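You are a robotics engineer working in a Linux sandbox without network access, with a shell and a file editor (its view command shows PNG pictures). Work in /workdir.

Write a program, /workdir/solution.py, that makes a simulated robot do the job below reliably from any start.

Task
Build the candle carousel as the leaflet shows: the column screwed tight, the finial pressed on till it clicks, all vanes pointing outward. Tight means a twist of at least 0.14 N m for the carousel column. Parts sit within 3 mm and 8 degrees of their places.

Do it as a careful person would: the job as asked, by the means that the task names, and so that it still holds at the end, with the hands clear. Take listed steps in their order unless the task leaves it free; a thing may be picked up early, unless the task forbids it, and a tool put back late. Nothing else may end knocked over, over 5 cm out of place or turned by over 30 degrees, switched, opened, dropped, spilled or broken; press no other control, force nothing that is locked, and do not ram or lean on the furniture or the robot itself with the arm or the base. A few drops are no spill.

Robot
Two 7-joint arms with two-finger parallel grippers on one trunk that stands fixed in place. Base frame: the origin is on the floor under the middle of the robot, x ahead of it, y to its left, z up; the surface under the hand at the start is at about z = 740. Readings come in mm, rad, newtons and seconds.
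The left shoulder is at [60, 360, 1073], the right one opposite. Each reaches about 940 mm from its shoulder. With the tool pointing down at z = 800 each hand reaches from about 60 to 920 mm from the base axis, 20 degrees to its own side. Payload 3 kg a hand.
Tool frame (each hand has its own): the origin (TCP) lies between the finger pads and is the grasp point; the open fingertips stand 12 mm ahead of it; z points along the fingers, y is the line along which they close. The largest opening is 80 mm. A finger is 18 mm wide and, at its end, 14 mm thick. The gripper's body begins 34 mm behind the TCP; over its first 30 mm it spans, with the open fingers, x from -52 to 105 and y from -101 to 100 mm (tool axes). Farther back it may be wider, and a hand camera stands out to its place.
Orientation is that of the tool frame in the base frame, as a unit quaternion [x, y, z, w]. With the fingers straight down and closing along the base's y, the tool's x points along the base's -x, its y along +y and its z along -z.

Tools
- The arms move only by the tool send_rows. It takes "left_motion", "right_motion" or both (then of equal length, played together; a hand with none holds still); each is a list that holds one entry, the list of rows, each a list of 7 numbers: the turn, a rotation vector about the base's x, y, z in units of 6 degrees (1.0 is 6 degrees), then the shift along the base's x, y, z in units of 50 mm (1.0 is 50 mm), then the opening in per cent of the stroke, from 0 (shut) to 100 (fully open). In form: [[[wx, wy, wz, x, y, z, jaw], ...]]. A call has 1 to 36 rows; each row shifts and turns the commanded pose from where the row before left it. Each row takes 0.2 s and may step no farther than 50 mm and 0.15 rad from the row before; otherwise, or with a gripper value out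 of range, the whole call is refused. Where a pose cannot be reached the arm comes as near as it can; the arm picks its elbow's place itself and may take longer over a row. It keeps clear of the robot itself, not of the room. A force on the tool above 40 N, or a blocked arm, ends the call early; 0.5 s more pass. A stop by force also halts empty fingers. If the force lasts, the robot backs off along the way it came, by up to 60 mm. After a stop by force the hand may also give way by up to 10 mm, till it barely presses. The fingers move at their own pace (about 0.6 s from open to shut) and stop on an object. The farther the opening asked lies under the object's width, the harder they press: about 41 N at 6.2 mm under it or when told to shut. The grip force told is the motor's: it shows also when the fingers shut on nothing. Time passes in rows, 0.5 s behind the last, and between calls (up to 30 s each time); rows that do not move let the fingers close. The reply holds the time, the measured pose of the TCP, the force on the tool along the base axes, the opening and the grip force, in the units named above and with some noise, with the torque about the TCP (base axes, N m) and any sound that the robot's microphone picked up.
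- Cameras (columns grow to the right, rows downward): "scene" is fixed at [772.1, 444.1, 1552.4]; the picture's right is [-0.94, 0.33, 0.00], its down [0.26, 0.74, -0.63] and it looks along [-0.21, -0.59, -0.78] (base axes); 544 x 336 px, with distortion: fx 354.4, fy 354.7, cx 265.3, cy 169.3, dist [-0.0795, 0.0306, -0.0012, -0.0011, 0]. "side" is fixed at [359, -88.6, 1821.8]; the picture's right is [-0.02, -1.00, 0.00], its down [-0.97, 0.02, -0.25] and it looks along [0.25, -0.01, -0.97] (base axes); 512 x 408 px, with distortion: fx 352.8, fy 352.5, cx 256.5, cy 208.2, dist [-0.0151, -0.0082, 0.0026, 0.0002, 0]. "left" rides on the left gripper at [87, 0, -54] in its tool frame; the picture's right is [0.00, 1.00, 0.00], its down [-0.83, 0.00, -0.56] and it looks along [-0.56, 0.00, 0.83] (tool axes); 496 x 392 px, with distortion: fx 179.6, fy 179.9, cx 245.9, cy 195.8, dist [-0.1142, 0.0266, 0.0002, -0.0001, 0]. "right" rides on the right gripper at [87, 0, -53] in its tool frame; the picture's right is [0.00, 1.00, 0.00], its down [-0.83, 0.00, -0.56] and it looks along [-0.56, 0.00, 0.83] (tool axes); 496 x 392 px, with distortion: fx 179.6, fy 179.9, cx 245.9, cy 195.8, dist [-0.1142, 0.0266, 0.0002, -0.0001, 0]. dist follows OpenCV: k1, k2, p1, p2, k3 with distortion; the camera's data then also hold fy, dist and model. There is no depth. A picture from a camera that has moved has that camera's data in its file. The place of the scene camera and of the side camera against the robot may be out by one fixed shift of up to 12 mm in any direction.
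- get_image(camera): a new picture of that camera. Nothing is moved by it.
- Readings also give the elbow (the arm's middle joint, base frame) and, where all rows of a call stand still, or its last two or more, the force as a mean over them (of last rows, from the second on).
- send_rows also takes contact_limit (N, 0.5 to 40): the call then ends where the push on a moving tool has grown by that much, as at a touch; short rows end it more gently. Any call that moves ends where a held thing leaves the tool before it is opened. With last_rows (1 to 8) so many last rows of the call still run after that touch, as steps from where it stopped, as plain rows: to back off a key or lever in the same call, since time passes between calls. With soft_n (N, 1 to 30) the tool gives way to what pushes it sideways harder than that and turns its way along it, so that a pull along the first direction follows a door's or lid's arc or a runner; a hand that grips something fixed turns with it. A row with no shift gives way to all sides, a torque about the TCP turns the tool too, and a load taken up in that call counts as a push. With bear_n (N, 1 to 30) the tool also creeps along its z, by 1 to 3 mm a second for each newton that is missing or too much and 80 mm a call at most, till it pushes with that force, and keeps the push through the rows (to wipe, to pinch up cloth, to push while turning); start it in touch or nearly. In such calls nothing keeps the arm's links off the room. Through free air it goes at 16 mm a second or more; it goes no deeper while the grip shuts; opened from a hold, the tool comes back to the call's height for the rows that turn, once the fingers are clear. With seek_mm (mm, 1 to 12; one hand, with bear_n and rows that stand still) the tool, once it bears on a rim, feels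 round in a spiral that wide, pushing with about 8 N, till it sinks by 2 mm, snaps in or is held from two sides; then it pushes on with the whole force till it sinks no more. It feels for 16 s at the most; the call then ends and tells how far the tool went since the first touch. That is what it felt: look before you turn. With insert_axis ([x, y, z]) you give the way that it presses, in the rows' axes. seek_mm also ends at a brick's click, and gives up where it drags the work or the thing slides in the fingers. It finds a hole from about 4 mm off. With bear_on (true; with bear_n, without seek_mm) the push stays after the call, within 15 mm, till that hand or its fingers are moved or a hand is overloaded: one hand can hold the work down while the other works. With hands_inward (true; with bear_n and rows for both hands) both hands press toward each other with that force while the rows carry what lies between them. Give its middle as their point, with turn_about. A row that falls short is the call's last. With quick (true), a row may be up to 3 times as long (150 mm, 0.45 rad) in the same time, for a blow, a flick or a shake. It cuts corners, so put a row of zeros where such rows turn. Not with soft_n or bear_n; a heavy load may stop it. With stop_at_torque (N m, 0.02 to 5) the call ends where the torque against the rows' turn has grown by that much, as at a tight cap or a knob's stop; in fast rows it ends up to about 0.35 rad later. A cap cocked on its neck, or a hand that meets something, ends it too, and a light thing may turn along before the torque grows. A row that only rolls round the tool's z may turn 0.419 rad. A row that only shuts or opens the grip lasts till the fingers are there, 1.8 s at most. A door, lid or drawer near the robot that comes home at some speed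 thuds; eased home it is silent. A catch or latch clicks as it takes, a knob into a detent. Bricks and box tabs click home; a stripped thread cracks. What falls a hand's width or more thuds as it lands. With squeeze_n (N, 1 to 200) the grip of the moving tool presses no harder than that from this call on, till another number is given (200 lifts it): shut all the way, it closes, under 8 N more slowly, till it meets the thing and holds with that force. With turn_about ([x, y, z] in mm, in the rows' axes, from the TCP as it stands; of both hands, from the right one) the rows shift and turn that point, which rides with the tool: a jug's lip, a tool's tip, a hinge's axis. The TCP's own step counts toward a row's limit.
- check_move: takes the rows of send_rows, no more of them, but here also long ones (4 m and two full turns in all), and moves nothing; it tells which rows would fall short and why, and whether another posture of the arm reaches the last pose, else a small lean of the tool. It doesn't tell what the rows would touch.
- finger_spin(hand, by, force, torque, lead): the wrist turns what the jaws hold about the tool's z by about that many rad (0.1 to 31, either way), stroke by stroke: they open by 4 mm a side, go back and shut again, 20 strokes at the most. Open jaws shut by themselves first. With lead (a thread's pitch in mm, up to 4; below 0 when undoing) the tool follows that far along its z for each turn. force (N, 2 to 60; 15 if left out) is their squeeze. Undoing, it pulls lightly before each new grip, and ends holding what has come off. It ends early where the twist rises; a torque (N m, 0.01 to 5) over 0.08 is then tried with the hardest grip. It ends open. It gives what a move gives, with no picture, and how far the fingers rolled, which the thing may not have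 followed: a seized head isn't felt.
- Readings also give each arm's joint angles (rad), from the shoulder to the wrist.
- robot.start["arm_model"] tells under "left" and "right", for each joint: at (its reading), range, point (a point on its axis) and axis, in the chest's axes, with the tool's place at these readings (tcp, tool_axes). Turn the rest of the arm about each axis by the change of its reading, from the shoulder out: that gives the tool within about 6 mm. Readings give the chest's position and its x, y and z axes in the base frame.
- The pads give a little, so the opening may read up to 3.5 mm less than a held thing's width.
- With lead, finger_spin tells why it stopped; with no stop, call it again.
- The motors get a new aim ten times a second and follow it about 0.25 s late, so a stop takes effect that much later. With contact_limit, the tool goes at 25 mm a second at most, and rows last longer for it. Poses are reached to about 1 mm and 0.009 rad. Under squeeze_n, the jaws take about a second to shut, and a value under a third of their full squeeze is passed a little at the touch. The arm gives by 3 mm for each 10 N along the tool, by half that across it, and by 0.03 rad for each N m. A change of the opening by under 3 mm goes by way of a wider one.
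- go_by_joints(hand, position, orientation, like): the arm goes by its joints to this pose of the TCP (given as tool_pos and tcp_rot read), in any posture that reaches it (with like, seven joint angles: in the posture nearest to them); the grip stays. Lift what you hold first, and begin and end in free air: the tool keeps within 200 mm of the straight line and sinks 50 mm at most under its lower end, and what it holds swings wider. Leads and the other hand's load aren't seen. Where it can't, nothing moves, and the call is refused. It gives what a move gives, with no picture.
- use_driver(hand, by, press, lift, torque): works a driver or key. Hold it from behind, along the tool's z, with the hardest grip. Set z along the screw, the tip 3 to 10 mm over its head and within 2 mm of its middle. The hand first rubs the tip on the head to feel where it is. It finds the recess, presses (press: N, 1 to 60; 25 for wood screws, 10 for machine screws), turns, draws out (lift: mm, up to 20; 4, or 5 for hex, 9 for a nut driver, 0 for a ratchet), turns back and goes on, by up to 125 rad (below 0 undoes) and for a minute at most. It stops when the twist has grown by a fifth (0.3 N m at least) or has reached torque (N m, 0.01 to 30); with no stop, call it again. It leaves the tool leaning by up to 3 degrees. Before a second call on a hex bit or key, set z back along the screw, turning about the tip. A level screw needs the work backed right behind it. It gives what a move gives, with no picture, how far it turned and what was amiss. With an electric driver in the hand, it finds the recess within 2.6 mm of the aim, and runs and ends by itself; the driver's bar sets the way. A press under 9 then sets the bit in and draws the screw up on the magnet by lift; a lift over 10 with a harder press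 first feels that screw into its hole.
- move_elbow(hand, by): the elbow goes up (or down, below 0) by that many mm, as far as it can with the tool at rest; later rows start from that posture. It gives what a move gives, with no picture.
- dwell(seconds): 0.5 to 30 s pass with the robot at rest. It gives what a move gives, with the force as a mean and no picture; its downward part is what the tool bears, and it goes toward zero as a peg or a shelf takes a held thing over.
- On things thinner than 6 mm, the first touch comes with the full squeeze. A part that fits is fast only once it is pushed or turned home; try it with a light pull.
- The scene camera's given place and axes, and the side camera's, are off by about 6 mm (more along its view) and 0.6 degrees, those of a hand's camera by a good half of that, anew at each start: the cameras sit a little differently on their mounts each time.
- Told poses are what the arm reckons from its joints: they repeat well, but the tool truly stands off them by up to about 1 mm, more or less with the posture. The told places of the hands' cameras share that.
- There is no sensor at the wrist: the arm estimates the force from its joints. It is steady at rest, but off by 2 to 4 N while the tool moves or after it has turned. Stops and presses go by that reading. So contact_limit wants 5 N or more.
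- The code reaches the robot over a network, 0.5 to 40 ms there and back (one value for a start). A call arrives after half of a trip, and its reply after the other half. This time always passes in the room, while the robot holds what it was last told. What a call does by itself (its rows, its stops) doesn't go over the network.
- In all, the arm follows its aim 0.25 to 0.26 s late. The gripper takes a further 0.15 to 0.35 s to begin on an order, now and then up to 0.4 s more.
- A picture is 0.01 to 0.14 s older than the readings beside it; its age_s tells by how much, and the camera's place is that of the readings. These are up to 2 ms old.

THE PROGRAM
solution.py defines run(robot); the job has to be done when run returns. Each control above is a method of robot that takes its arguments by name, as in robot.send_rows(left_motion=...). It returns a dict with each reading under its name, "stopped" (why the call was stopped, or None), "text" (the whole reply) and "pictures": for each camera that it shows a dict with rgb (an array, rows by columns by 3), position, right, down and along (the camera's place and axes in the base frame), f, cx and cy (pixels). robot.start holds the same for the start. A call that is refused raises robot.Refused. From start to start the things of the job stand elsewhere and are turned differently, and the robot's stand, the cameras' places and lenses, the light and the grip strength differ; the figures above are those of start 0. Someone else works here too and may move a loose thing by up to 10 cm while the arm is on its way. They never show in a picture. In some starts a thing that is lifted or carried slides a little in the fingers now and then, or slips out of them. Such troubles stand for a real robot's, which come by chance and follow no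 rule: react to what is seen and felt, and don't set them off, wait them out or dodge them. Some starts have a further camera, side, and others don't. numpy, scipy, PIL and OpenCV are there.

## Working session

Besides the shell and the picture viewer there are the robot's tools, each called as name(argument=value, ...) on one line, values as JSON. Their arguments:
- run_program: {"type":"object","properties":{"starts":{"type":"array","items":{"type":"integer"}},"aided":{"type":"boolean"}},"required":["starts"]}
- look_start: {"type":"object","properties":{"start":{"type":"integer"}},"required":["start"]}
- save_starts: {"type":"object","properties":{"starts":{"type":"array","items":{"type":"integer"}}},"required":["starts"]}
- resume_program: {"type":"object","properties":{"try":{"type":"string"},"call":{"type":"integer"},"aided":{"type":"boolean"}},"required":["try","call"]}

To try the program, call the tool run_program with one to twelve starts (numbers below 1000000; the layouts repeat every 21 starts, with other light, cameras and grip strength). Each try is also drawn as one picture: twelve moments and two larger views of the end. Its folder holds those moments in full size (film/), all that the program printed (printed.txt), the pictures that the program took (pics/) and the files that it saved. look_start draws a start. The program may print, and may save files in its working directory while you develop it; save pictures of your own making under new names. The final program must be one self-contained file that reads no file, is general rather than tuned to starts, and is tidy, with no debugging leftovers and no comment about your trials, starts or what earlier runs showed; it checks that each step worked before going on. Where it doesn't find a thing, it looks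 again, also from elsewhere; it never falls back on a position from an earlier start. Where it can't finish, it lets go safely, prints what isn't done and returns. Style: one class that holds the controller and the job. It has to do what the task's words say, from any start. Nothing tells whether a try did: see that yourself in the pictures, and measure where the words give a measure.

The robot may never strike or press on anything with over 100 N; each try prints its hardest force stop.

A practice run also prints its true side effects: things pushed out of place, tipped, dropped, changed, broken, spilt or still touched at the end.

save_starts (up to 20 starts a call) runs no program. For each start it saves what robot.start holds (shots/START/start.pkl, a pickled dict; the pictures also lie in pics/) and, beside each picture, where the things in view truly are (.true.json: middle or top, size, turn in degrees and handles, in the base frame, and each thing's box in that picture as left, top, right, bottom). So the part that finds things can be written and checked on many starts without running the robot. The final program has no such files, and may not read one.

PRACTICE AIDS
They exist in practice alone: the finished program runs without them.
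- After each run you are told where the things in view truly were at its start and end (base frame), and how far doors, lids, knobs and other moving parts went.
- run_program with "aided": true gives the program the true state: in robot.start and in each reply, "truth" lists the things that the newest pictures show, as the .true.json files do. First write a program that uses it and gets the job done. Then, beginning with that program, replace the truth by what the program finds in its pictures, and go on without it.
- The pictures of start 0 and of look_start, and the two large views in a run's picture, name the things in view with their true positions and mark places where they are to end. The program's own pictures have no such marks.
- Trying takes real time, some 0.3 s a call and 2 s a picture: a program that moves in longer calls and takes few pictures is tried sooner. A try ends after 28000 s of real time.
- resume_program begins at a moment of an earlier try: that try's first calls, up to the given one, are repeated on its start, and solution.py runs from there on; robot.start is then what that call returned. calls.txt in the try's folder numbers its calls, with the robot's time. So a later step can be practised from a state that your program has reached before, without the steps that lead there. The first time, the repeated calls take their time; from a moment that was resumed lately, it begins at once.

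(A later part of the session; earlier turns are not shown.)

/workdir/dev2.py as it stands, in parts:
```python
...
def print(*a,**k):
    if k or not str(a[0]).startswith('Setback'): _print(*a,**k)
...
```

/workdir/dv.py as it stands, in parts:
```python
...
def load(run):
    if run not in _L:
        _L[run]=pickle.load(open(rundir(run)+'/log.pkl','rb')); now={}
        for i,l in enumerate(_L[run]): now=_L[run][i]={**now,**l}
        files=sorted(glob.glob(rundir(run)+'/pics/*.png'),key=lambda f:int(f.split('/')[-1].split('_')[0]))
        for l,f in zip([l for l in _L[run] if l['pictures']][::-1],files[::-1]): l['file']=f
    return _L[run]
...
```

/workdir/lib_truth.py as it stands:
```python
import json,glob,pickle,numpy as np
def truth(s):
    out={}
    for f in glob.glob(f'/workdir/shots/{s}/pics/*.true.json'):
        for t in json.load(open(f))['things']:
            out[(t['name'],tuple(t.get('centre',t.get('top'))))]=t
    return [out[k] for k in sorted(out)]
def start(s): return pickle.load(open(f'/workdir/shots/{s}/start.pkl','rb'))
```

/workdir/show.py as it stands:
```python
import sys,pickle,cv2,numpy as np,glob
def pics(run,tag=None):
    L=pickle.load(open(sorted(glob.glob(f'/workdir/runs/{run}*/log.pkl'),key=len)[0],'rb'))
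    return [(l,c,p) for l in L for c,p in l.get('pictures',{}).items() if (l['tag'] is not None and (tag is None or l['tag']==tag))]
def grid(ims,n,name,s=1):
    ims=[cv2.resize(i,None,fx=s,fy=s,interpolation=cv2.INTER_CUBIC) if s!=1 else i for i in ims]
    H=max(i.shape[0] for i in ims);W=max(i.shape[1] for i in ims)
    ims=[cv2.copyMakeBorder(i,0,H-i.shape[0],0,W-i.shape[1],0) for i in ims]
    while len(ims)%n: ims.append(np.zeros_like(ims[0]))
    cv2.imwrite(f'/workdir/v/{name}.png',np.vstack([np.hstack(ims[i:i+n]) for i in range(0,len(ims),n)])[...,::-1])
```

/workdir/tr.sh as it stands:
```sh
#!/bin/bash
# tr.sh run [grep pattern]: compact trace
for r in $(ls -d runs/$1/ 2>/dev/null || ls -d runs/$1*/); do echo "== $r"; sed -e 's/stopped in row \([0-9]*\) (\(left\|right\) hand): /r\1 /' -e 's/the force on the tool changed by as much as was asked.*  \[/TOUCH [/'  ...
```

run_program(starts=[3,9,17,18,19,20,25,29,33,34,35,37], aided=true)

```text
start 3: the program ran to its end; ended at 1048 s after 787 calls; force stops 0; side effects: none; picture: runs/023_start3/film.png
truly, at the start (base frame, mm): carousel base middle [587.0, -150.0, 758.0], turned -90.0 degrees; tealight holder middle [405.0, 118.0, 746.0], turned 131.0 degrees; tall tealight middle [393.0, -193.0, 749.0], turned 59.0 degrees; tealight holder middle [597.0, 212.0, 746.0], turned -84.0 degrees; tall tealight middle [627.0, 105.0, 749.0], turned 101.0 degrees; tealight holder middle [698.0, 26.0, 746.0], turned 141.0 degrees; tall tealight middle [737.0, -103.0, 749.0], turned -139.0 degrees; vane hub middle [428.0, -282.0, 762.0], turned -89.0 degrees; blue vane middle [646.0, -327.0, 765.0], turned -91.0 degrees; blue vane middle [696.0, -328.0, 765.0], turned -91.0 degrees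; blue vane middle [600.0, 38.0, 751.0], turned 16.0 degrees; blue vane middle [594.0, -527.0, 751.0], turned 35.0 degrees; blue vane middle [837.0, -419.0, 751.0], turned 90.0 degrees; blue vane middle [430.0, -487.0, 751.0], turned 1.0 degrees; carousel column middle [387.0, -370.0, 811.0], turned -129.0 degrees; red finial middle [494.0, -383.0, 758.0], turned -100.0 degrees
truly, at the end (base frame, mm): carousel base middle [585.0, -152.0, 758.0], turned -95.0 degrees; tealight holder middle [560.0, -100.0, 766.0], turned 133.0 degrees; tall tealight middle [560.0, -101.0, 772.0], turned 60.0 degrees; tealight holder middle [551.0, -200.0, 766.0], turned -83.0 degrees; tall tealight middle [551.0, -200.0, 772.0], turned 90.0 degrees; tealight holder middle [643.0, -157.0, 766.0], turned 140.0 degrees; tall tealight middle [643.0, -158.0, 772.0], turned -140.0 degrees; vane hub middle [585.0, -153.0, 903.0], turned -35.0 degrees; blue vane middle [533.0, -117.0, 903.0], turned 145.0 degrees; blue vane middle [528.0, -180.0, 902.0], turned -155.0 degrees; blue vane middle [579.0, -215.0, 901.0], turned -95.0 degrees; blue vane middle [591.0, -90.0, 903.0], turned 85.0 degrees; blue vane middle [642.0, -126.0, 902.0], turned 25.0 degrees; blue vane middle [637.0, -189.0, 901.0], turned -35.0 degrees; carousel column middle [585.0, -152.0, 835.0], turned -144.0 degrees; red finial middle [585.0, -153.0, 936.0], turned -47.0 degrees
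The carousel is built.

start 9: the program ran to its end; ended at 1182 s after 909 calls; force stops 0; side effects: none; picture: runs/023_start9/film.png
truly, at the start (base frame, mm): carousel base middle [587.0, -150.0, 758.0], turned -90.0 degrees; tealight holder middle [516.0, 151.0, 746.0], turned 170.0 degrees; tall tealight middle [725.0, 16.0, 749.0], turned -137.0 degrees; tealight holder middle [396.0, -148.0, 746.0], turned -141.0 degrees; tall tealight middle [551.0, -12.0, 749.0], turned 133.0 degrees; tealight holder middle [479.0, -13.0, 746.0], turned 161.0 degrees; tall tealight middle [634.0, -4.0, 749.0], turned 5.0 degrees; vane hub middle [392.0, -380.0, 762.0], turned -130.0 degrees; blue vane middle [394.0, -242.0, 751.0], turned -176.0 degrees; blue vane middle [604.0, -286.0, 751.0], turned 169.0 degrees; blue vane middle [530.0, -407.0, 751.0], turned -50.0 degrees; blue vane middle [539.0, -532.0, 751.0], turned -171.0 degrees; blue vane middle [628.0, -551.0, 751.0], turned 132.0 degrees; blue vane middle [832.0, -458.0, 751.0], turned -12.0 degrees; carousel column middle [440.0, -521.0, 811.0], turned -28.0 degrees; red finial middle [716.0, -177.0, 758.0], turned 107.0 degrees
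truly, at the end (base frame, mm): carousel base middle [582.0, -151.0, 758.0], turned -100.0 degrees; tealight holder middle [545.0, -195.0, 766.0], turned 171.0 degrees; tall tealight middle [545.0, -195.0, 772.0], turned -147.0 degrees; tealight holder middle [562.0, -96.0, 766.0], turned -156.0 degrees; tall tealight middle [639.0, -160.0, 772.0], turned 116.0 degrees; tealight holder middle [639.0, -160.0, 766.0], turned 147.0 degrees; tall tealight middle [562.0, -95.0, 772.0], turned -7.0 degrees; vane hub middle [583.0, -151.0, 903.0], turned -100.0 degrees; blue vane middle [572.0, -213.0, 901.0], turned -100.0 degrees; blue vane middle [642.0, -129.0, 902.0], turned 20.0 degrees; blue vane middle [523.0, -172.0, 902.0], turned -160.0 degrees; blue vane middle [631.0, -191.0, 901.0], turned -40.0 degrees; blue vane middle [593.0, -89.0, 902.0], turned 80.0 degrees; blue vane middle [534.0, -110.0, 902.0], turned 140.0 degrees; carousel column middle [582.0, -151.0, 835.0], turned -39.0 degrees; red finial middle [583.0, -151.0, 936.0], turned 162.0 degrees
The carousel is built.

start 17: the program ran to its end; ended at 1228 s after 923 calls; force stops 0; side effects: none; picture: runs/023_start17/film.png
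truly, at the start (base frame, mm): carousel base middle [583.0, -195.0, 758.0], turned -90.0 degrees; tealight holder middle [652.0, 137.0, 746.0], turned -40.0 degrees; tall tealight middle [610.0, 61.0, 749.0], turned -2.0 degrees; tealight holder middle [730.0, -165.0, 746.0], turned -75.0 degrees; tall tealight middle [730.0, 48.0, 749.0], turned -110.0 degrees; tealight holder middle [633.0, -61.0, 746.0], turned 96.0 degrees; tall tealight middle [451.0, 38.0, 749.0], turned -126.0 degrees; vane hub middle [403.0, -328.0, 762.0], turned 19.0 degrees; blue vane middle [457.0, -422.0, 751.0], turned -40.0 degrees; blue vane middle [713.0, -34.0, 751.0], turned -94.0 degrees; blue vane middle [713.0, -268.0, 751.0], turned 65.0 degrees; blue vane middle [526.0, -545.0, 751.0], turned 168.0 degrees; blue vane middle [655.0, -519.0, 765.0], turned 114.0 degrees; blue vane middle [522.0, -626.0, 751.0], turned -93.0 degrees; carousel column middle [512.0, -352.0, 811.0], turned -88.0 degrees; red finial middle [397.0, -561.0, 758.0], turned -19.0 degrees
truly, at the end (base frame, mm): carousel base middle [580.0, -194.0, 758.0], turned -93.0 degrees; tealight holder middle [548.0, -243.0, 766.0], turned -44.0 degrees; tall tealight middle [637.0, -196.0, 772.0], turned -9.0 degrees; tealight holder middle [554.0, -143.0, 766.0], turned -78.0 degrees; tall tealight middle [548.0, -243.0, 772.0], turned -101.0 degrees; tealight holder middle [637.0, -197.0, 766.0], turned 91.0 degrees; tall tealight middle [554.0, -143.0, 772.0], turned -143.0 degrees; vane hub middle [580.0, -194.0, 903.0], turned 87.0 degrees; blue vane middle [524.0, -223.0, 902.0], turned -153.0 degrees; blue vane middle [527.0, -160.0, 902.0], turned 147.0 degrees; blue vane middle [633.0, -229.0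, 902.0], turned -33.0 degrees; blue vane middle [577.0, -257.0, 902.0], turned -93.0 degrees; blue vane middle [636.0, -166.0, 902.0], turned 27.0 degrees; blue vane middle [584.0, -131.0, 902.0], turned 87.0 degrees; carousel column middle [580.0, -194.0, 835.0], turned -87.0 degrees; red finial middle [580.0, -194.0, 936.0], turned 38.0 degrees
The carousel is built.

start 18: the program ran to its end; ended at 1292 s after 939 calls; force stops 0; side effects: none; picture: runs/023_start18/film.png
truly, at the start (base frame, mm): carousel base middle [663.0, -253.0, 758.0], turned -90.0 degrees; tealight holder middle [849.0, 64.0, 746.0], turned -175.0 degrees; tall tealight middle [387.0, -186.0, 749.0], turned -78.0 degrees; tealight holder middle [597.0, 120.0, 746.0], turned 51.0 degrees; tall tealight middle [502.0, -159.0, 749.0], turned -12.0 degrees; tealight holder middle [400.0, -23.0, 746.0], turned -13.0 degrees; tall tealight middle [676.0, -89.0, 749.0], turned -127.0 degrees; vane hub middle [445.0, -528.0, 762.0], turned -178.0 degrees; blue vane middle [882.0, -510.0, 751.0], turned -44.0 degrees; blue vane middle [545.0, -452.0, 751.0], turned 167.0 degrees; blue vane middle [508.0, -292.0, 751.0], turned -33.0 degrees; blue vane middle [636.0, -584.0, 751.0], turned 109.0 degrees; blue vane middle [773.0, -323.0, 751.0], turned 89.0 degrees; blue vane middle [753.0, -600.0, 763.0], turned 23.0 degrees; carousel column middle [576.0, -503.0, 811.0], turned 146.0 degrees; red finial middle [469.0, -449.0, 758.0], turned 68.0 degrees
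truly, at the end (base frame, mm): carousel base middle [663.0, -265.0, 758.0], turned -108.0 degrees; tealight holder middle [651.0, -209.0, 766.0], turned 112.0 degrees; tall tealight middle [620.0, -305.0, 772.0], turned -145.0 degrees; tealight holder middle [620.0, -305.0, 766.0], turned 43.0 degrees; tall tealight middle [650.0, -210.0, 772.0], turned -28.0 degrees; tealight holder middle [718.0, -283.0, 766.0], turned -29.0 degrees; tall tealight middle [718.0, -283.0, 772.0], turned -136.0 degrees; vane hub middle [663.0, -265.0, 903.0], turned -106.0 degrees; blue vane middle [680.0, -205.0, 901.0], turned 74.0 degrees; blue vane middle [645.0, -326.0, 902.0], turned -106.0 degrees; blue vane middle [601.0, -281.0, 902.0], turned -166.0 degrees; blue vane middle [724.0, -250.0, 902.0], turned 14.0 degrees; blue vane middle [707.0, -310.0, 902.0], turned -46.0 degrees; blue vane middle [619.0, -220.0, 901.0], turned 134.0 degrees; carousel column middle [663.0, -265.0, 835.0], turned 120.0 degrees; red finial middle [663.0, -265.0, 936.0], turned 137.0 degrees
The carousel is built.

start 19: the program ran to its end; ended at 1176 s after 893 calls; force stops 0; side effects: none; picture: runs/023_start19/film.png
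truly, at the start (base frame, mm): carousel base middle [687.0, -150.0, 758.0], turned -90.0 degrees; tealight holder middle [493.0, -67.0, 746.0], turned 153.0 degrees; tall tealight middle [792.0, 18.0, 749.0], turned 53.0 degrees; tealight holder middle [798.0, 136.0, 746.0], turned 90.0 degrees; tall tealight middle [705.0, 15.0, 749.0], turned 52.0 degrees; tealight holder middle [514.0, -141.0, 746.0], turned 84.0 degrees; tall tealight middle [688.0, 122.0, 749.0], turned -139.0 degrees; vane hub middle [521.0, -274.0, 762.0], turned -14.0 degrees; blue vane middle [829.0, -154.0, 751.0], turned -119.0 degrees; blue vane middle [748.0, -329.0, 765.0], turned -92.0 degrees; blue vane middle [784.0, -536.0, 751.0], turned -31.0 degrees; blue vane middle [491.0, -390.0, 751.0], turned 176.0 degrees; blue vane middle [583.0, -532.0, 751.0], turned -179.0 degrees; blue vane middle [893.0, -492.0, 751.0], turned -79.0 degrees; carousel column middle [588.0, -395.0, 811.0], turned -21.0 degrees; red finial middle [604.0, -298.0, 758.0], turned 73.0 degrees
truly, at the end (base frame, mm): carousel base middle [688.0, -163.0, 758.0], turned -101.0 degrees; tealight holder middle [669.0, -108.0, 766.0], turned 155.0 degrees; tall tealight middle [669.0, -109.0, 772.0], turned 46.0 degrees; tealight holder middle [650.0, -207.0, 766.0], turned 28.0 degrees; tall tealight middle [745.0, -175.0, 772.0], turned 43.0 degrees; tealight holder middle [745.0, -174.0, 766.0], turned 67.0 degrees; tall tealight middle [650.0, -208.0, 772.0], turned -153.0 degrees; vane hub middle [688.0, -163.0, 903.0], turned 18.0 degrees; blue vane middle [701.0, -101.0, 902.0], turned 78.0 degrees; blue vane middle [675.0, -224.0, 902.0], turned -102.0 degrees; blue vane middle [748.0, -143.0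, 902.0], turned 18.0 degrees; blue vane middle [628.0, -182.0, 902.0], turned -162.0 degrees; blue vane middle [735.0, -205.0, 902.0], turned -42.0 degrees; blue vane middle [641.0, -120.0, 902.0], turned 138.0 degrees; carousel column middle [688.0, -163.0, 835.0], turned -23.0 degrees; red finial middle [688.0, -163.0, 936.0], turned 162.0 degrees
The carousel is built.

start 20: the program ran to its end; ended at 1094 s after 832 calls; force stops 0; side effects: none; picture: runs/023_start20/film.png
truly, at the start (base frame, mm): carousel base middle [634.0, -243.0, 758.0], turned -90.0 degrees; tealight holder middle [570.0, -73.0, 746.0], turned -82.0 degrees; tall tealight middle [454.0, -256.0, 749.0], turned 80.0 degrees; tealight holder middle [661.0, -96.0, 746.0], turned 169.0 degrees; tall tealight middle [756.0, 41.0, 749.0], turned 162.0 degrees; tealight holder middle [779.0, -109.0, 746.0], turned 20.0 degrees; tall tealight middle [573.0, -2.0, 749.0], turned -110.0 degrees; vane hub middle [590.0, -403.0, 762.0], turned -85.0 degrees; blue vane middle [433.0, -426.0, 751.0], turned 127.0 degrees; blue vane middle [722.0, -441.0, 765.0], turned -90.0 degrees; blue vane middle [546.0, -608.0, 751.0], turned -171.0 degrees; blue vane middle [663.0, -587.0, 767.0], turned 86.0 degrees; blue vane middle [789.0, -312.0, 751.0], turned -23.0 degrees; blue vane middle [855.0, -502.0, 751.0], turned 32.0 degrees; carousel column middle [366.0, -462.0, 811.0], turned -13.0 degrees; red finial middle [537.0, -485.0, 758.0], turned -124.0 degrees
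truly, at the end (base frame, mm): carousel base middle [634.0, -244.0, 758.0], turned -97.0 degrees; tealight holder middle [611.0, -192.0, 766.0], turned -76.0 degrees; tall tealight middle [692.0, -252.0, 772.0], turned 80.0 degrees; tealight holder middle [692.0, -251.0, 766.0], turned 165.0 degrees; tall tealight middle [600.0, -292.0, 772.0], turned 78.0 degrees; tealight holder middle [600.0, -291.0, 766.0], turned 4.0 degrees; tall tealight middle [611.0, -192.0, 772.0], turned -120.0 degrees; vane hub middle [634.0, -244.0, 903.0], turned -36.0 degrees; blue vane middle [628.0, -307.0, 902.0], turned -96.0 degrees; blue vane middle [576.0, -270.0, 902.0], turned -156.0 degrees; blue vane middle [685.0, -281.0, 902.0], turned -36.0 degrees; blue vane middle [583.0, -207.0, 902.0], turned 144.0 degrees; blue vane middle [641.0, -181.0, 902.0], turned 84.0 degrees; blue vane middle [692.0, -218.0, 902.0], turned 24.0 degrees; carousel column middle [634.0, -244.0, 835.0], turned -20.0 degrees; red finial middle [634.0, -244.0, 936.0], turned -74.0 degrees
The carousel is built.

start 25: the program ran to its end; ended at 1406 s after 920 calls; force stops 0; side effects: none; picture: runs/023_start25/film.png
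truly, at the start (base frame, mm): carousel base middle [687.0, -200.0, 758.0], turned -90.0 degrees; tealight holder middle [528.0, -136.0, 746.0], turned 155.0 degrees; tall tealight middle [818.0, -116.0, 749.0], turned -19.0 degrees; tealight holder middle [494.0, -228.0, 746.0], turned 31.0 degrees; tall tealight middle [716.0, -32.0, 749.0], turned 9.0 degrees; tealight holder middle [597.0, 35.0, 746.0], turned -138.0 degrees; tall tealight middle [737.0, 98.0, 749.0], turned -97.0 degrees; vane hub middle [627.0, -365.0, 762.0], turned -89.0 degrees; blue vane middle [804.0, -635.0, 751.0], turned -102.0 degrees; blue vane middle [828.0, -336.0, 751.0], turned -32.0 degrees; blue vane middle [928.0, -472.0, 751.0], turned -22.0 degrees; blue vane middle [429.0, -525.0, 751.0], turned 146.0 degrees; blue vane middle [536.0, -666.0, 751.0], turned -179.0 degrees; blue vane middle [814.0, -499.0, 765.0], turned -88.0 degrees; carousel column middle [533.0, -347.0, 811.0], turned -30.0 degrees; red finial middle [472.0, -366.0, 758.0], turned -54.0 degrees
truly, at the end (base frame, mm): carousel base middle [684.0, -209.0, 758.0], turned -98.0 degrees; tealight holder middle [741.0, -218.0, 766.0], turned 140.0 degrees; tall tealight middle [741.0, -218.0, 772.0], turned -31.0 degrees; tealight holder middle [663.0, -156.0, 766.0], turned 14.0 degrees; tall tealight middle [662.0, -156.0, 772.0], turned -5.0 degrees; tealight holder middle [648.0, -255.0, 766.0], turned -139.0 degrees; tall tealight middle [648.0, -256.0, 772.0], turned -63.0 degrees; vane hub middle [684.0, -209.0, 903.0], turned -38.0 degrees; blue vane middle [743.0, -186.0, 901.0], turned 22.0 degrees; blue vane middle [734.0, -249.0, 900.0], turned -38.0 degrees; blue vane middle [947.0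, -482.0, 751.0], turned -100.0 degrees; blue vane middle [675.0, -272.0, 901.0], turned -98.0 degrees; blue vane middle [693.0, -147.0, 903.0], turned 82.0 degrees; blue vane middle [625.0, -233.0, 902.0], turned -158.0 degrees; carousel column middle [684.0, -209.0, 835.0], turned -44.0 degrees; red finial middle [685.0, -210.0, 936.0], turned 8.0 degrees
Not done: vane.

start 29: the program ran to its end; ended at 1202 s after 919 calls; force stops 0; side effects: none; picture: runs/023_start29/film.png
truly, at the start (base frame, mm): carousel base middle [774.0, -52.0, 758.0], turned 176.0 degrees; tealight holder middle [530.0, 15.0, 746.0], turned 20.0 degrees; tall tealight middle [636.0, 45.0, 749.0], turned -180.0 degrees; tealight holder middle [830.0, 92.0, 746.0], turned -179.0 degrees; tall tealight middle [529.0, 191.0, 749.0], turned -67.0 degrees; tealight holder middle [506.0, -130.0, 746.0], turned -111.0 degrees; tall tealight middle [688.0, 192.0, 749.0], turned 147.0 degrees; vane hub middle [619.0, -285.0, 762.0], turned -87.0 degrees; blue vane middle [623.0, -399.0, 751.0], turned -138.0 degrees; blue vane middle [653.0, -166.0, 751.0], turned -95.0 degrees; blue vane middle [697.0, -585.0, 751.0], turned 66.0 degrees; blue vane middle [925.0, -497.0, 751.0], turned -52.0 degrees; blue vane middle [813.0, -475.0, 757.0], turned 46.0 degrees; blue vane middle [628.0, -565.0, 751.0], turned -92.0 degrees; carousel column middle [430.0, -222.0, 811.0], turned -171.0 degrees; red finial middle [499.0, -364.0, 758.0], turned -176.0 degrees
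truly, at the end (base frame, mm): carousel base middle [779.0, -54.0, 758.0], turned 163.0 degrees; tealight holder middle [739.0, -12.0, 766.0], turned 9.0 degrees; tall tealight middle [836.0, -41.0, 772.0], turned -152.0 degrees; tealight holder middle [836.0, -41.0, 766.0], turned -177.0 degrees; tall tealight middle [764.0, -109.0, 772.0], turned -77.0 degrees; tealight holder middle [763.0, -109.0, 766.0], turned -122.0 degrees; tall tealight middle [740.0, -13.0, 772.0], turned 138.0 degrees; vane hub middle [779.0, -54.0, 903.0], turned -15.0 degrees; blue vane middle [734.0, -98.0, 902.0], turned -135.0 degrees; blue vane middle [795.0, -115.0, 902.0], turned -75.0 degrees; blue vane middle [824.0, -9.0, 902.0], turned 45.0 degrees; blue vane middle [764.0, 7.0, 902.0], turned 103.0 degrees; blue vane middle [718.0, -37.0, 902.0], turned 165.0 degrees; blue vane middle [840.0, -70.0, 902.0], turned -15.0 degrees; carousel column middle [779.0, -54.0, 835.0], turned -175.0 degrees; red finial middle [779.0, -54.0, 936.0], turned -135.0 degrees
The carousel is built.

start 33: the program ran to its end; ended at 1241 s after 943 calls; force stops 0; side effects: none; picture: runs/023_start33/film.png
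truly, at the start (base frame, mm): carousel base middle [652.0, -123.0, 758.0], turned -92.0 degrees; tealight holder middle [600.0, 20.0, 746.0], turned -150.0 degrees; tall tealight middle [744.0, 26.0, 749.0], turned 25.0 degrees; tealight holder middle [480.0, -110.0, 746.0], turned -16.0 degrees; tall tealight middle [816.0, -11.0, 749.0], turned 23.0 degrees; tealight holder middle [864.0, 92.0, 746.0], turned -129.0 degrees; tall tealight middle [740.0, 205.0, 749.0], turned 145.0 degrees; vane hub middle [623.0, -298.0, 762.0], turned -170.0 degrees; blue vane middle [391.0, -297.0, 751.0], turned -155.0 degrees; blue vane middle [772.0, -341.0, 765.0], turned -90.0 degrees; blue vane middle [815.0, -135.0, 751.0], turned -130.0 degrees; blue vane middle [661.0, -540.0, 751.0], turned -49.0 degrees; blue vane middle [505.0, -344.0, 751.0], turned 136.0 degrees; blue vane middle [920.0, -494.0, 751.0], turned -126.0 degrees; carousel column middle [570.0, -464.0, 811.0], turned 147.0 degrees; red finial middle [563.0, -530.0, 758.0], turned 82.0 degrees
truly, at the end (base frame, mm): carousel base middle [654.0, -123.0, 758.0], turned -94.0 degrees; tealight holder middle [712.0, -127.0, 766.0], turned -142.0 degrees; tall tealight middle [713.0, -128.0, 772.0], turned 31.0 degrees; tealight holder middle [629.0, -71.0, 766.0], turned -24.0 degrees; tall tealight middle [629.0, -71.0, 772.0], turned 73.0 degrees; tealight holder middle [622.0, -171.0, 766.0], turned -97.0 degrees; tall tealight middle [622.0, -172.0, 772.0], turned 124.0 degrees; vane hub middle [654.0, -122.0, 903.0], turned -93.0 degrees; blue vane middle [706.0, -157.0, 902.0], turned -33.0 degrees; blue vane middle [597.0, -151.0, 902.0], turned -153.0 degrees; blue vane middle [710.0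, -94.0, 902.0], turned 27.0 degrees; blue vane middle [657.0, -59.0, 902.0], turned 87.0 degrees; blue vane middle [650.0, -185.0, 902.0], turned -93.0 degrees; blue vane middle [601.0, -88.0, 902.0], turned 147.0 degrees; carousel column middle [654.0, -123.0, 835.0], turned 138.0 degrees; red finial middle [654.0, -122.0, 936.0], turned 147.0 degrees
The carousel is built.

start 34: the program ran to its end; ended at 1192 s after 911 calls; force stops 0; side effects: none; picture: runs/023_start34/film.png
truly, at the start (base frame, mm): carousel base middle [575.0, -144.0, 758.0], turned -85.0 degrees; tealight holder middle [605.0, 26.0, 746.0], turned -23.0 degrees; tall tealight middle [739.0, -31.0, 749.0], turned 118.0 degrees; tealight holder middle [440.0, -252.0, 746.0], turned -89.0 degrees; tall tealight middle [817.0, 176.0, 749.0], turned 84.0 degrees; tealight holder middle [396.0, -87.0, 746.0], turned 69.0 degrees; tall tealight middle [535.0, 40.0, 749.0], turned -18.0 degrees; vane hub middle [421.0, -345.0, 762.0], turned -180.0 degrees; blue vane middle [682.0, -554.0, 751.0], turned 29.0 degrees; blue vane middle [672.0, -341.0, 765.0], turned -90.0 degrees; blue vane middle [761.0, -301.0, 751.0], turned 92.0 degrees; blue vane middle [580.0, -558.0, 751.0], turned 68.0 degrees; blue vane middle [819.0, -474.0, 751.0], turned -29.0 degrees; blue vane middle [604.0, -269.0, 751.0], turned -1.0 degrees; carousel column middle [503.0, -509.0, 811.0], turned -72.0 degrees; red finial middle [513.0, -354.0, 758.0], turned -52.0 degrees
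truly, at the end (base frame, mm): carousel base middle [557.0, -144.0, 758.0], turned -96.0 degrees; tealight holder middle [533.0, -91.0, 766.0], turned -40.0 degrees; tall tealight middle [533.0, -91.0, 772.0], turned 105.0 degrees; tealight holder middle [614.0, -150.0, 766.0], turned -96.0 degrees; tall tealight middle [522.0, -190.0, 772.0], turned 83.0 degrees; tealight holder middle [522.0, -190.0, 766.0], turned 54.0 degrees; tall tealight middle [613.0, -149.0, 772.0], turned -36.0 degrees; vane hub middle [556.0, -144.0, 903.0], turned -96.0 degrees; blue vane middle [563.0, -81.0, 901.0], turned 84.0 degrees; blue vane middle [499.0, -170.0, 902.0], turned -156.0 degrees; blue vane middle [550.0, -207.0, 902.0], turned -96.0 degrees; blue vane middle [614.0, -118.0, 902.0], turned 24.0 degrees; blue vane middle [505.0, -107.0, 901.0], turned 144.0 degrees; blue vane middle [608.0, -181.0, 902.0], turned -36.0 degrees; carousel column middle [557.0, -144.0, 835.0], turned -81.0 degrees; red finial middle [556.0, -144.0, 936.0], turned 15.0 degrees
The carousel is built.

start 35: the program ran to its end; ended at 1153 s after 891 calls; force stops 0; side effects: none; picture: runs/023_start35/film.png
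truly, at the start (base frame, mm): carousel base middle [509.0, -169.0, 758.0], turned -8.0 degrees; tealight holder middle [795.0, 123.0, 746.0], turned -146.0 degrees; tall tealight middle [633.0, -18.0, 749.0], turned 99.0 degrees; tealight holder middle [445.0, 40.0, 746.0], turned -27.0 degrees; tall tealight middle [521.0, 14.0, 749.0], turned 66.0 degrees; tealight holder middle [585.0, 93.0, 746.0], turned 30.0 degrees; tall tealight middle [712.0, -114.0, 749.0], turned -88.0 degrees; vane hub middle [534.0, -392.0, 762.0], turned -87.0 degrees; blue vane middle [321.0, -464.0, 751.0], turned -171.0 degrees; blue vane middle [758.0, -217.0, 751.0], turned -95.0 degrees; blue vane middle [683.0, -236.0, 751.0], turned -107.0 degrees; blue vane middle [424.0, -571.0, 751.0], turned -32.0 degrees; blue vane middle [631.0, -635.0, 751.0], turned -140.0 degrees; blue vane middle [554.0, -502.0, 751.0], turned 73.0 degrees; carousel column middle [413.0, -373.0, 811.0], turned 17.0 degrees; red finial middle [730.0, -621.0, 758.0], turned 103.0 degrees
truly, at the end (base frame, mm): carousel base middle [510.0, -174.0, 758.0], turned -10.0 degrees; tealight holder middle [555.0, -212.0, 766.0], turned -155.0 degrees; tall tealight middle [456.0, -195.0, 772.0], turned 101.0 degrees; tealight holder middle [521.0, -117.0, 766.0], turned -32.0 degrees; tall tealight middle [521.0, -118.0, 772.0], turned 57.0 degrees; tealight holder middle [456.0, -195.0, 766.0], turned 27.0 degrees; tall tealight middle [555.0, -212.0, 772.0], turned -81.0 degrees; vane hub middle [511.0, -174.0, 903.0], turned -10.0 degrees; blue vane middle [470.0, -222.0, 902.0], turned -130.0 degrees; blue vane middle [551.0, -126.0, 902.0], turned 50.0 degrees; blue vane middle [532.0, -233.0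, 902.0], turned -70.0 degrees; blue vane middle [489.0, -115.0, 902.0], turned 110.0 degrees; blue vane middle [448.0, -163.0, 902.0], turned 170.0 degrees; blue vane middle [573.0, -185.0, 902.0], turned -10.0 degrees; carousel column middle [510.0, -174.0, 835.0], turned 6.0 degrees; red finial middle [511.0, -174.0, 936.0], turned 156.0 degrees
The carousel is built.

start 37: the program ran to its end; ended at 1123 s after 866 calls; force stops 0; side effects: none; picture: runs/023_start37/film.png
truly, at the start (base frame, mm): carousel base middle [648.0, -134.0, 758.0], turned -88.0 degrees; tealight holder middle [693.0, 151.0, 746.0], turned 4.0 degrees; tall tealight middle [582.0, 93.0, 749.0], turned 50.0 degrees; tealight holder middle [569.0, 202.0, 746.0], turned 25.0 degrees; tall tealight middle [552.0, 23.0, 749.0], turned 47.0 degrees; tealight holder middle [702.0, 9.0, 746.0], turned 95.0 degrees; tall tealight middle [785.0, -16.0, 749.0], turned -146.0 degrees; vane hub middle [461.0, -342.0, 762.0], turned -92.0 degrees; blue vane middle [855.0, -429.0, 751.0], turned -110.0 degrees; blue vane middle [670.0, -263.0, 751.0], turned -8.0 degrees; blue vane middle [450.0, -128.0, 751.0], turned -171.0 degrees; blue vane middle [369.0, -442.0, 751.0], turned 165.0 degrees; blue vane middle [854.0, -533.0, 751.0], turned -74.0 degrees; blue vane middle [554.0, -545.0, 751.0], turned -151.0 degrees; carousel column middle [568.0, -319.0, 811.0], turned -37.0 degrees; red finial middle [691.0, -603.0, 758.0], turned 72.0 degrees
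truly, at the end (base frame, mm): carousel base middle [647.0, -137.0, 758.0], turned -86.0 degrees; tealight holder middle [616.0, -89.0, 766.0], turned 10.0 degrees; tall tealight middle [622.0, -190.0, 772.0], turned 60.0 degrees; tealight holder middle [622.0, -189.0, 766.0], turned 20.0 degrees; tall tealight middle [616.0, -90.0, 772.0], turned 57.0 degrees; tealight holder middle [705.0, -134.0, 766.0], turned 96.0 degrees; tall tealight middle [706.0, -134.0, 772.0], turned -141.0 degrees; vane hub middle [647.0, -137.0, 903.0], turned -26.0 degrees; blue vane middle [594.0, -172.0, 901.0], turned -146.0 degrees; blue vane middle [703.0, -165.0, 902.0], turned -26.0 degrees; blue vane middle [651.0, -200.0, 902.0], turned -86.0 degrees; blue vane middle [699.0, -102.0, 902.0], turned 34.0 degrees; blue vane middle [590.0, -109.0, 902.0], turned 154.0 degrees; blue vane middle [642.0, -74.0, 902.0], turned 94.0 degrees; carousel column middle [647.0, -137.0, 835.0], turned -33.0 degrees; red finial middle [647.0, -137.0, 936.0], turned 143.0 degrees
The carousel is built.
```

```bash
cd /workdir; ./tr.sh 023 'SETBACK|REFUSED' 120; cat > b.py <<'E'
from dv import *
import sys
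for run in sys.argv[1:]:
    last=None; out=[]; tag=''
    for l in load(run):
        tag=l['tag'] or tag
        x=[x for x in l.get('truth',[]) if x['name']=='carousel base']
        if x:
            p=np.array([*x[0]['centre'][:2],x[0]['yaw']])
            if last is None: last=p
            if np.abs(p-last).max()>1.5: out.append('%d %s %s'%(l['n'],tag.split('/')[-1],(p-last).astype(int))); last=p
    print(run,'; '.join(out))
E
python3 b.py 023_start{3,9,17,18,19,20,25,29,33,34,35,37}
```

```text
== runs/023_start17/
 107 177 SETBACK the holder isn't where it was
 768 1018 SETBACK the vane has slid too far in the fingers
== runs/023_start18/
 189 282 SETBACK no hand gets at a tealight
 198 310 SETBACK no hand gets at a tealight
 214 348 SETBACK the tealight isn't where it was
 766 1048 SETBACK a vane had to be laid elsewhere first
 857 1172 SETBACK a vane had to be laid elsewhere first
== runs/023_start19/
 811 1056 SETBACK a vane had to be laid elsewhere first
== runs/023_start20/
  62 114 SETBACK the holder isn't where it was
 227 320 SETBACK a column had to be laid elsewhere first
== runs/023_start25/
 192 257 SETBACK the fingers don't get round the tealight
 768 1005 SETBACK a vane had to be laid elsewhere first
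 814 1096 SETBACK a vane had to be laid elsewhere first
 841 1144 SETBACK no hand gets at a vane
 857 1182 SETBACK no hand gets at a vane
 861 1204 SETBACK no hand gets at a vane
 865 1224 SETBACK no hand gets at a vane
 869 1244 SETBACK no hand gets at a vane
 889 1289 SETBACK no hand gets at a vane
 893 1306 SETBACK no hand gets at a vane
 897 1324 SETBACK no hand gets at a vane
 901 1343 SETBACK no hand gets at a vane
 915 1374 SETBACK no hand gets at a vane
 919 1392 SETBACK no hand gets at a vane
== runs/023_start29/
 719 948 SETBACK a vane had to be laid elsewhere first
 843 1098 SETBACK a vane had to be laid elsewhere first
== runs/023_start3/
== runs/023_start33/
 595 721 SETBACK the vane has slid too far in the fingers
 820 1035 SETBACK a vane had to be laid elsewhere first
 862 1129 SETBACK a vane had to be laid elsewhere first
== runs/023_start34/
 531 660 SETBACK the vane has slid too far in the fingers
 829 1074 SETBACK a vane had to be laid elsewhere first
== runs/023_start35/
  83 138 SETBACK the holder isn't where it was
== runs/023_start37/
== runs/023_start9/
 516 642 SETBACK the vane slipped out
 811 1058 SETBACK a vane had to be laid elsewhere first
023_start3 245 insert [-2 -2 -4]
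023_start9 268 screw [ 1 -2  1]; 297 screw [-2  1  0]; 337 screw [-1  2  0]; 355 screw [-1 -1 -3]; 359 screw [-1  0 -8]
023_start17 248 insert [ 2  1 -2]; 249 insert [-1 -2  2]; 288 screw [-3  0 -1]; 357 screw [-1  2 -2]
023_start18 289 insert [ 3  0 -4]; 308 screw [-1 -2 -1]; 316 screw [ 0 -2 -1]; 369 screw [-1 -3 -2]; 388 screw [ 2 -1 -1]; 392 screw [ 0 -1 -3]; 396 screw [-1 -2 -2]; 400 screw [ 0 -1 -2]; 404 screw [-2  0 -2]
023_start19 264 screw [ 1 -1 -2]; 280 screw [ 0 -4 -3]; 288 screw [ 1 -3 -3]; 305 screw [-1 -3  1]; 366 screw [ 0  0 -3]; 380 screw [ 0 -2 -1]
023_start20 255 insert [ 1  2 -1]; 300 screw [-2 -1  0]; 314 screw [ 1 -2 -1]; 339 screw [-2  1  0]; 353 screw [ 1  0 -2]; 364 screw [ 1  0 -2]
023_start25 286 screw [-1 -2 -2]; 294 screw [-1 -2 -2]; 304 screw [ 0 -2  0]; 348 screw [-2 -1  0]; 356 screw [ 1  0 -2]; 372 screw [ 1 -1 -2]
023_start29 234 insert [ 3  0 -3]; 249 screw [-2 -1  0]; 325 screw [ 0  1 -2]; 329 screw [ 2  1 -3]; 333 screw [ 2 -2 -4]
023_start33 250 screw [ 2  1 -1]
023_start34 270 screw [-2  0 -1]; 276 screw [-3  0 -1]; 284 screw [-3 -2 -3]; 292 screw [-5  2 -4]; 332 screw [-3  0 -2]; 361 screw [-2  0  0]
023_start35 286 screw [ 2 -2 -1]; 334 screw [-2 -2  1]; 372 screw [ 1 -1 -2]
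023_start37 342 screw [ 0 -2  2]
```

```bash
cd /workdir && ls && wc -l src/* && cat b.py && cat tr.sh
```

```text
__pycache__
a.py
b.py
bak
build.sh
c1.py
cache
cal.pkl
core.py
dev.py
dev2.py
dv.py
e.py
e1.py
e10.py
e11.py
e12.py
e2.py
e3.py
e4.py
e5.py
e6.py
e7.py
e8.py
e9.py
ed.py
g.py
lib_truth.py
m1.py
m2.py
m3.py
m4.py
m5.py
m6.py
m7.py
m8.py
mk.py
mont.py
o1.txt
o2.txt
off.py
p1.py
p2.py
p3.py
pics
q.py
q2.py
q3.py
runs
shots
show.py
solution.py
src
st.py
start0
sv.py
t1.py
t2.py
t3.py
t4.py
t4s.sh
t5.py
t6.py
t7.py
tr.sh
v
vlib.py
x_noroom.py
x_vanes.py
xh.py
xlib.py
    20 src/00_head.py
    31 src/02_const.py
    81 src/05_math.py
   222 src/06_shapes.py
    92 src/07_optics.py
   168 src/10_motion.py
   351 src/20_vision.py
   152 src/30_plan.py
   232 src/40_find.py
   199 src/50_handle.py
   353 src/60_job.py
     4 src/90_run.py
  1905 total
from dv import *
import sys
for run in sys.argv[1:]:
    last=None; out=[]; tag=''
    for l in load(run):
        tag=l['tag'] or tag
        x=[x for x in l.get('truth',[]) if x['name']=='carousel base']
        if x:
            p=np.array([*x[0]['centre'][:2],x[0]['yaw']])
            if last is None: last=p
            if np.abs(p-last).max()>1.5: out.append('%d %s %s'%(l['n'],tag.split('/')[-1],(p-last).astype(int))); last=p
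    print(run,'; '.join(out))
#!/bin/bash
# tr.sh run [grep pattern]: compact trace
for r in $(ls -d runs/$1/ 2>/dev/null || ls -d runs/$1*/); do echo "== $r"; sed -e 's/stopped in row \([0-9]*\) (\(left\|right\) hand): /r\1 /' -e 's/the force on the tool changed by as much as was asked.*  \[/TOUCH [/' -e 's/\([^ ]\)  */\1 /g' -e 's/\[ /[/g' $r/trace.txt | grep -v TOUCH | grep -E "${2:-.}" | cut -c1-${3:-170}; done
```

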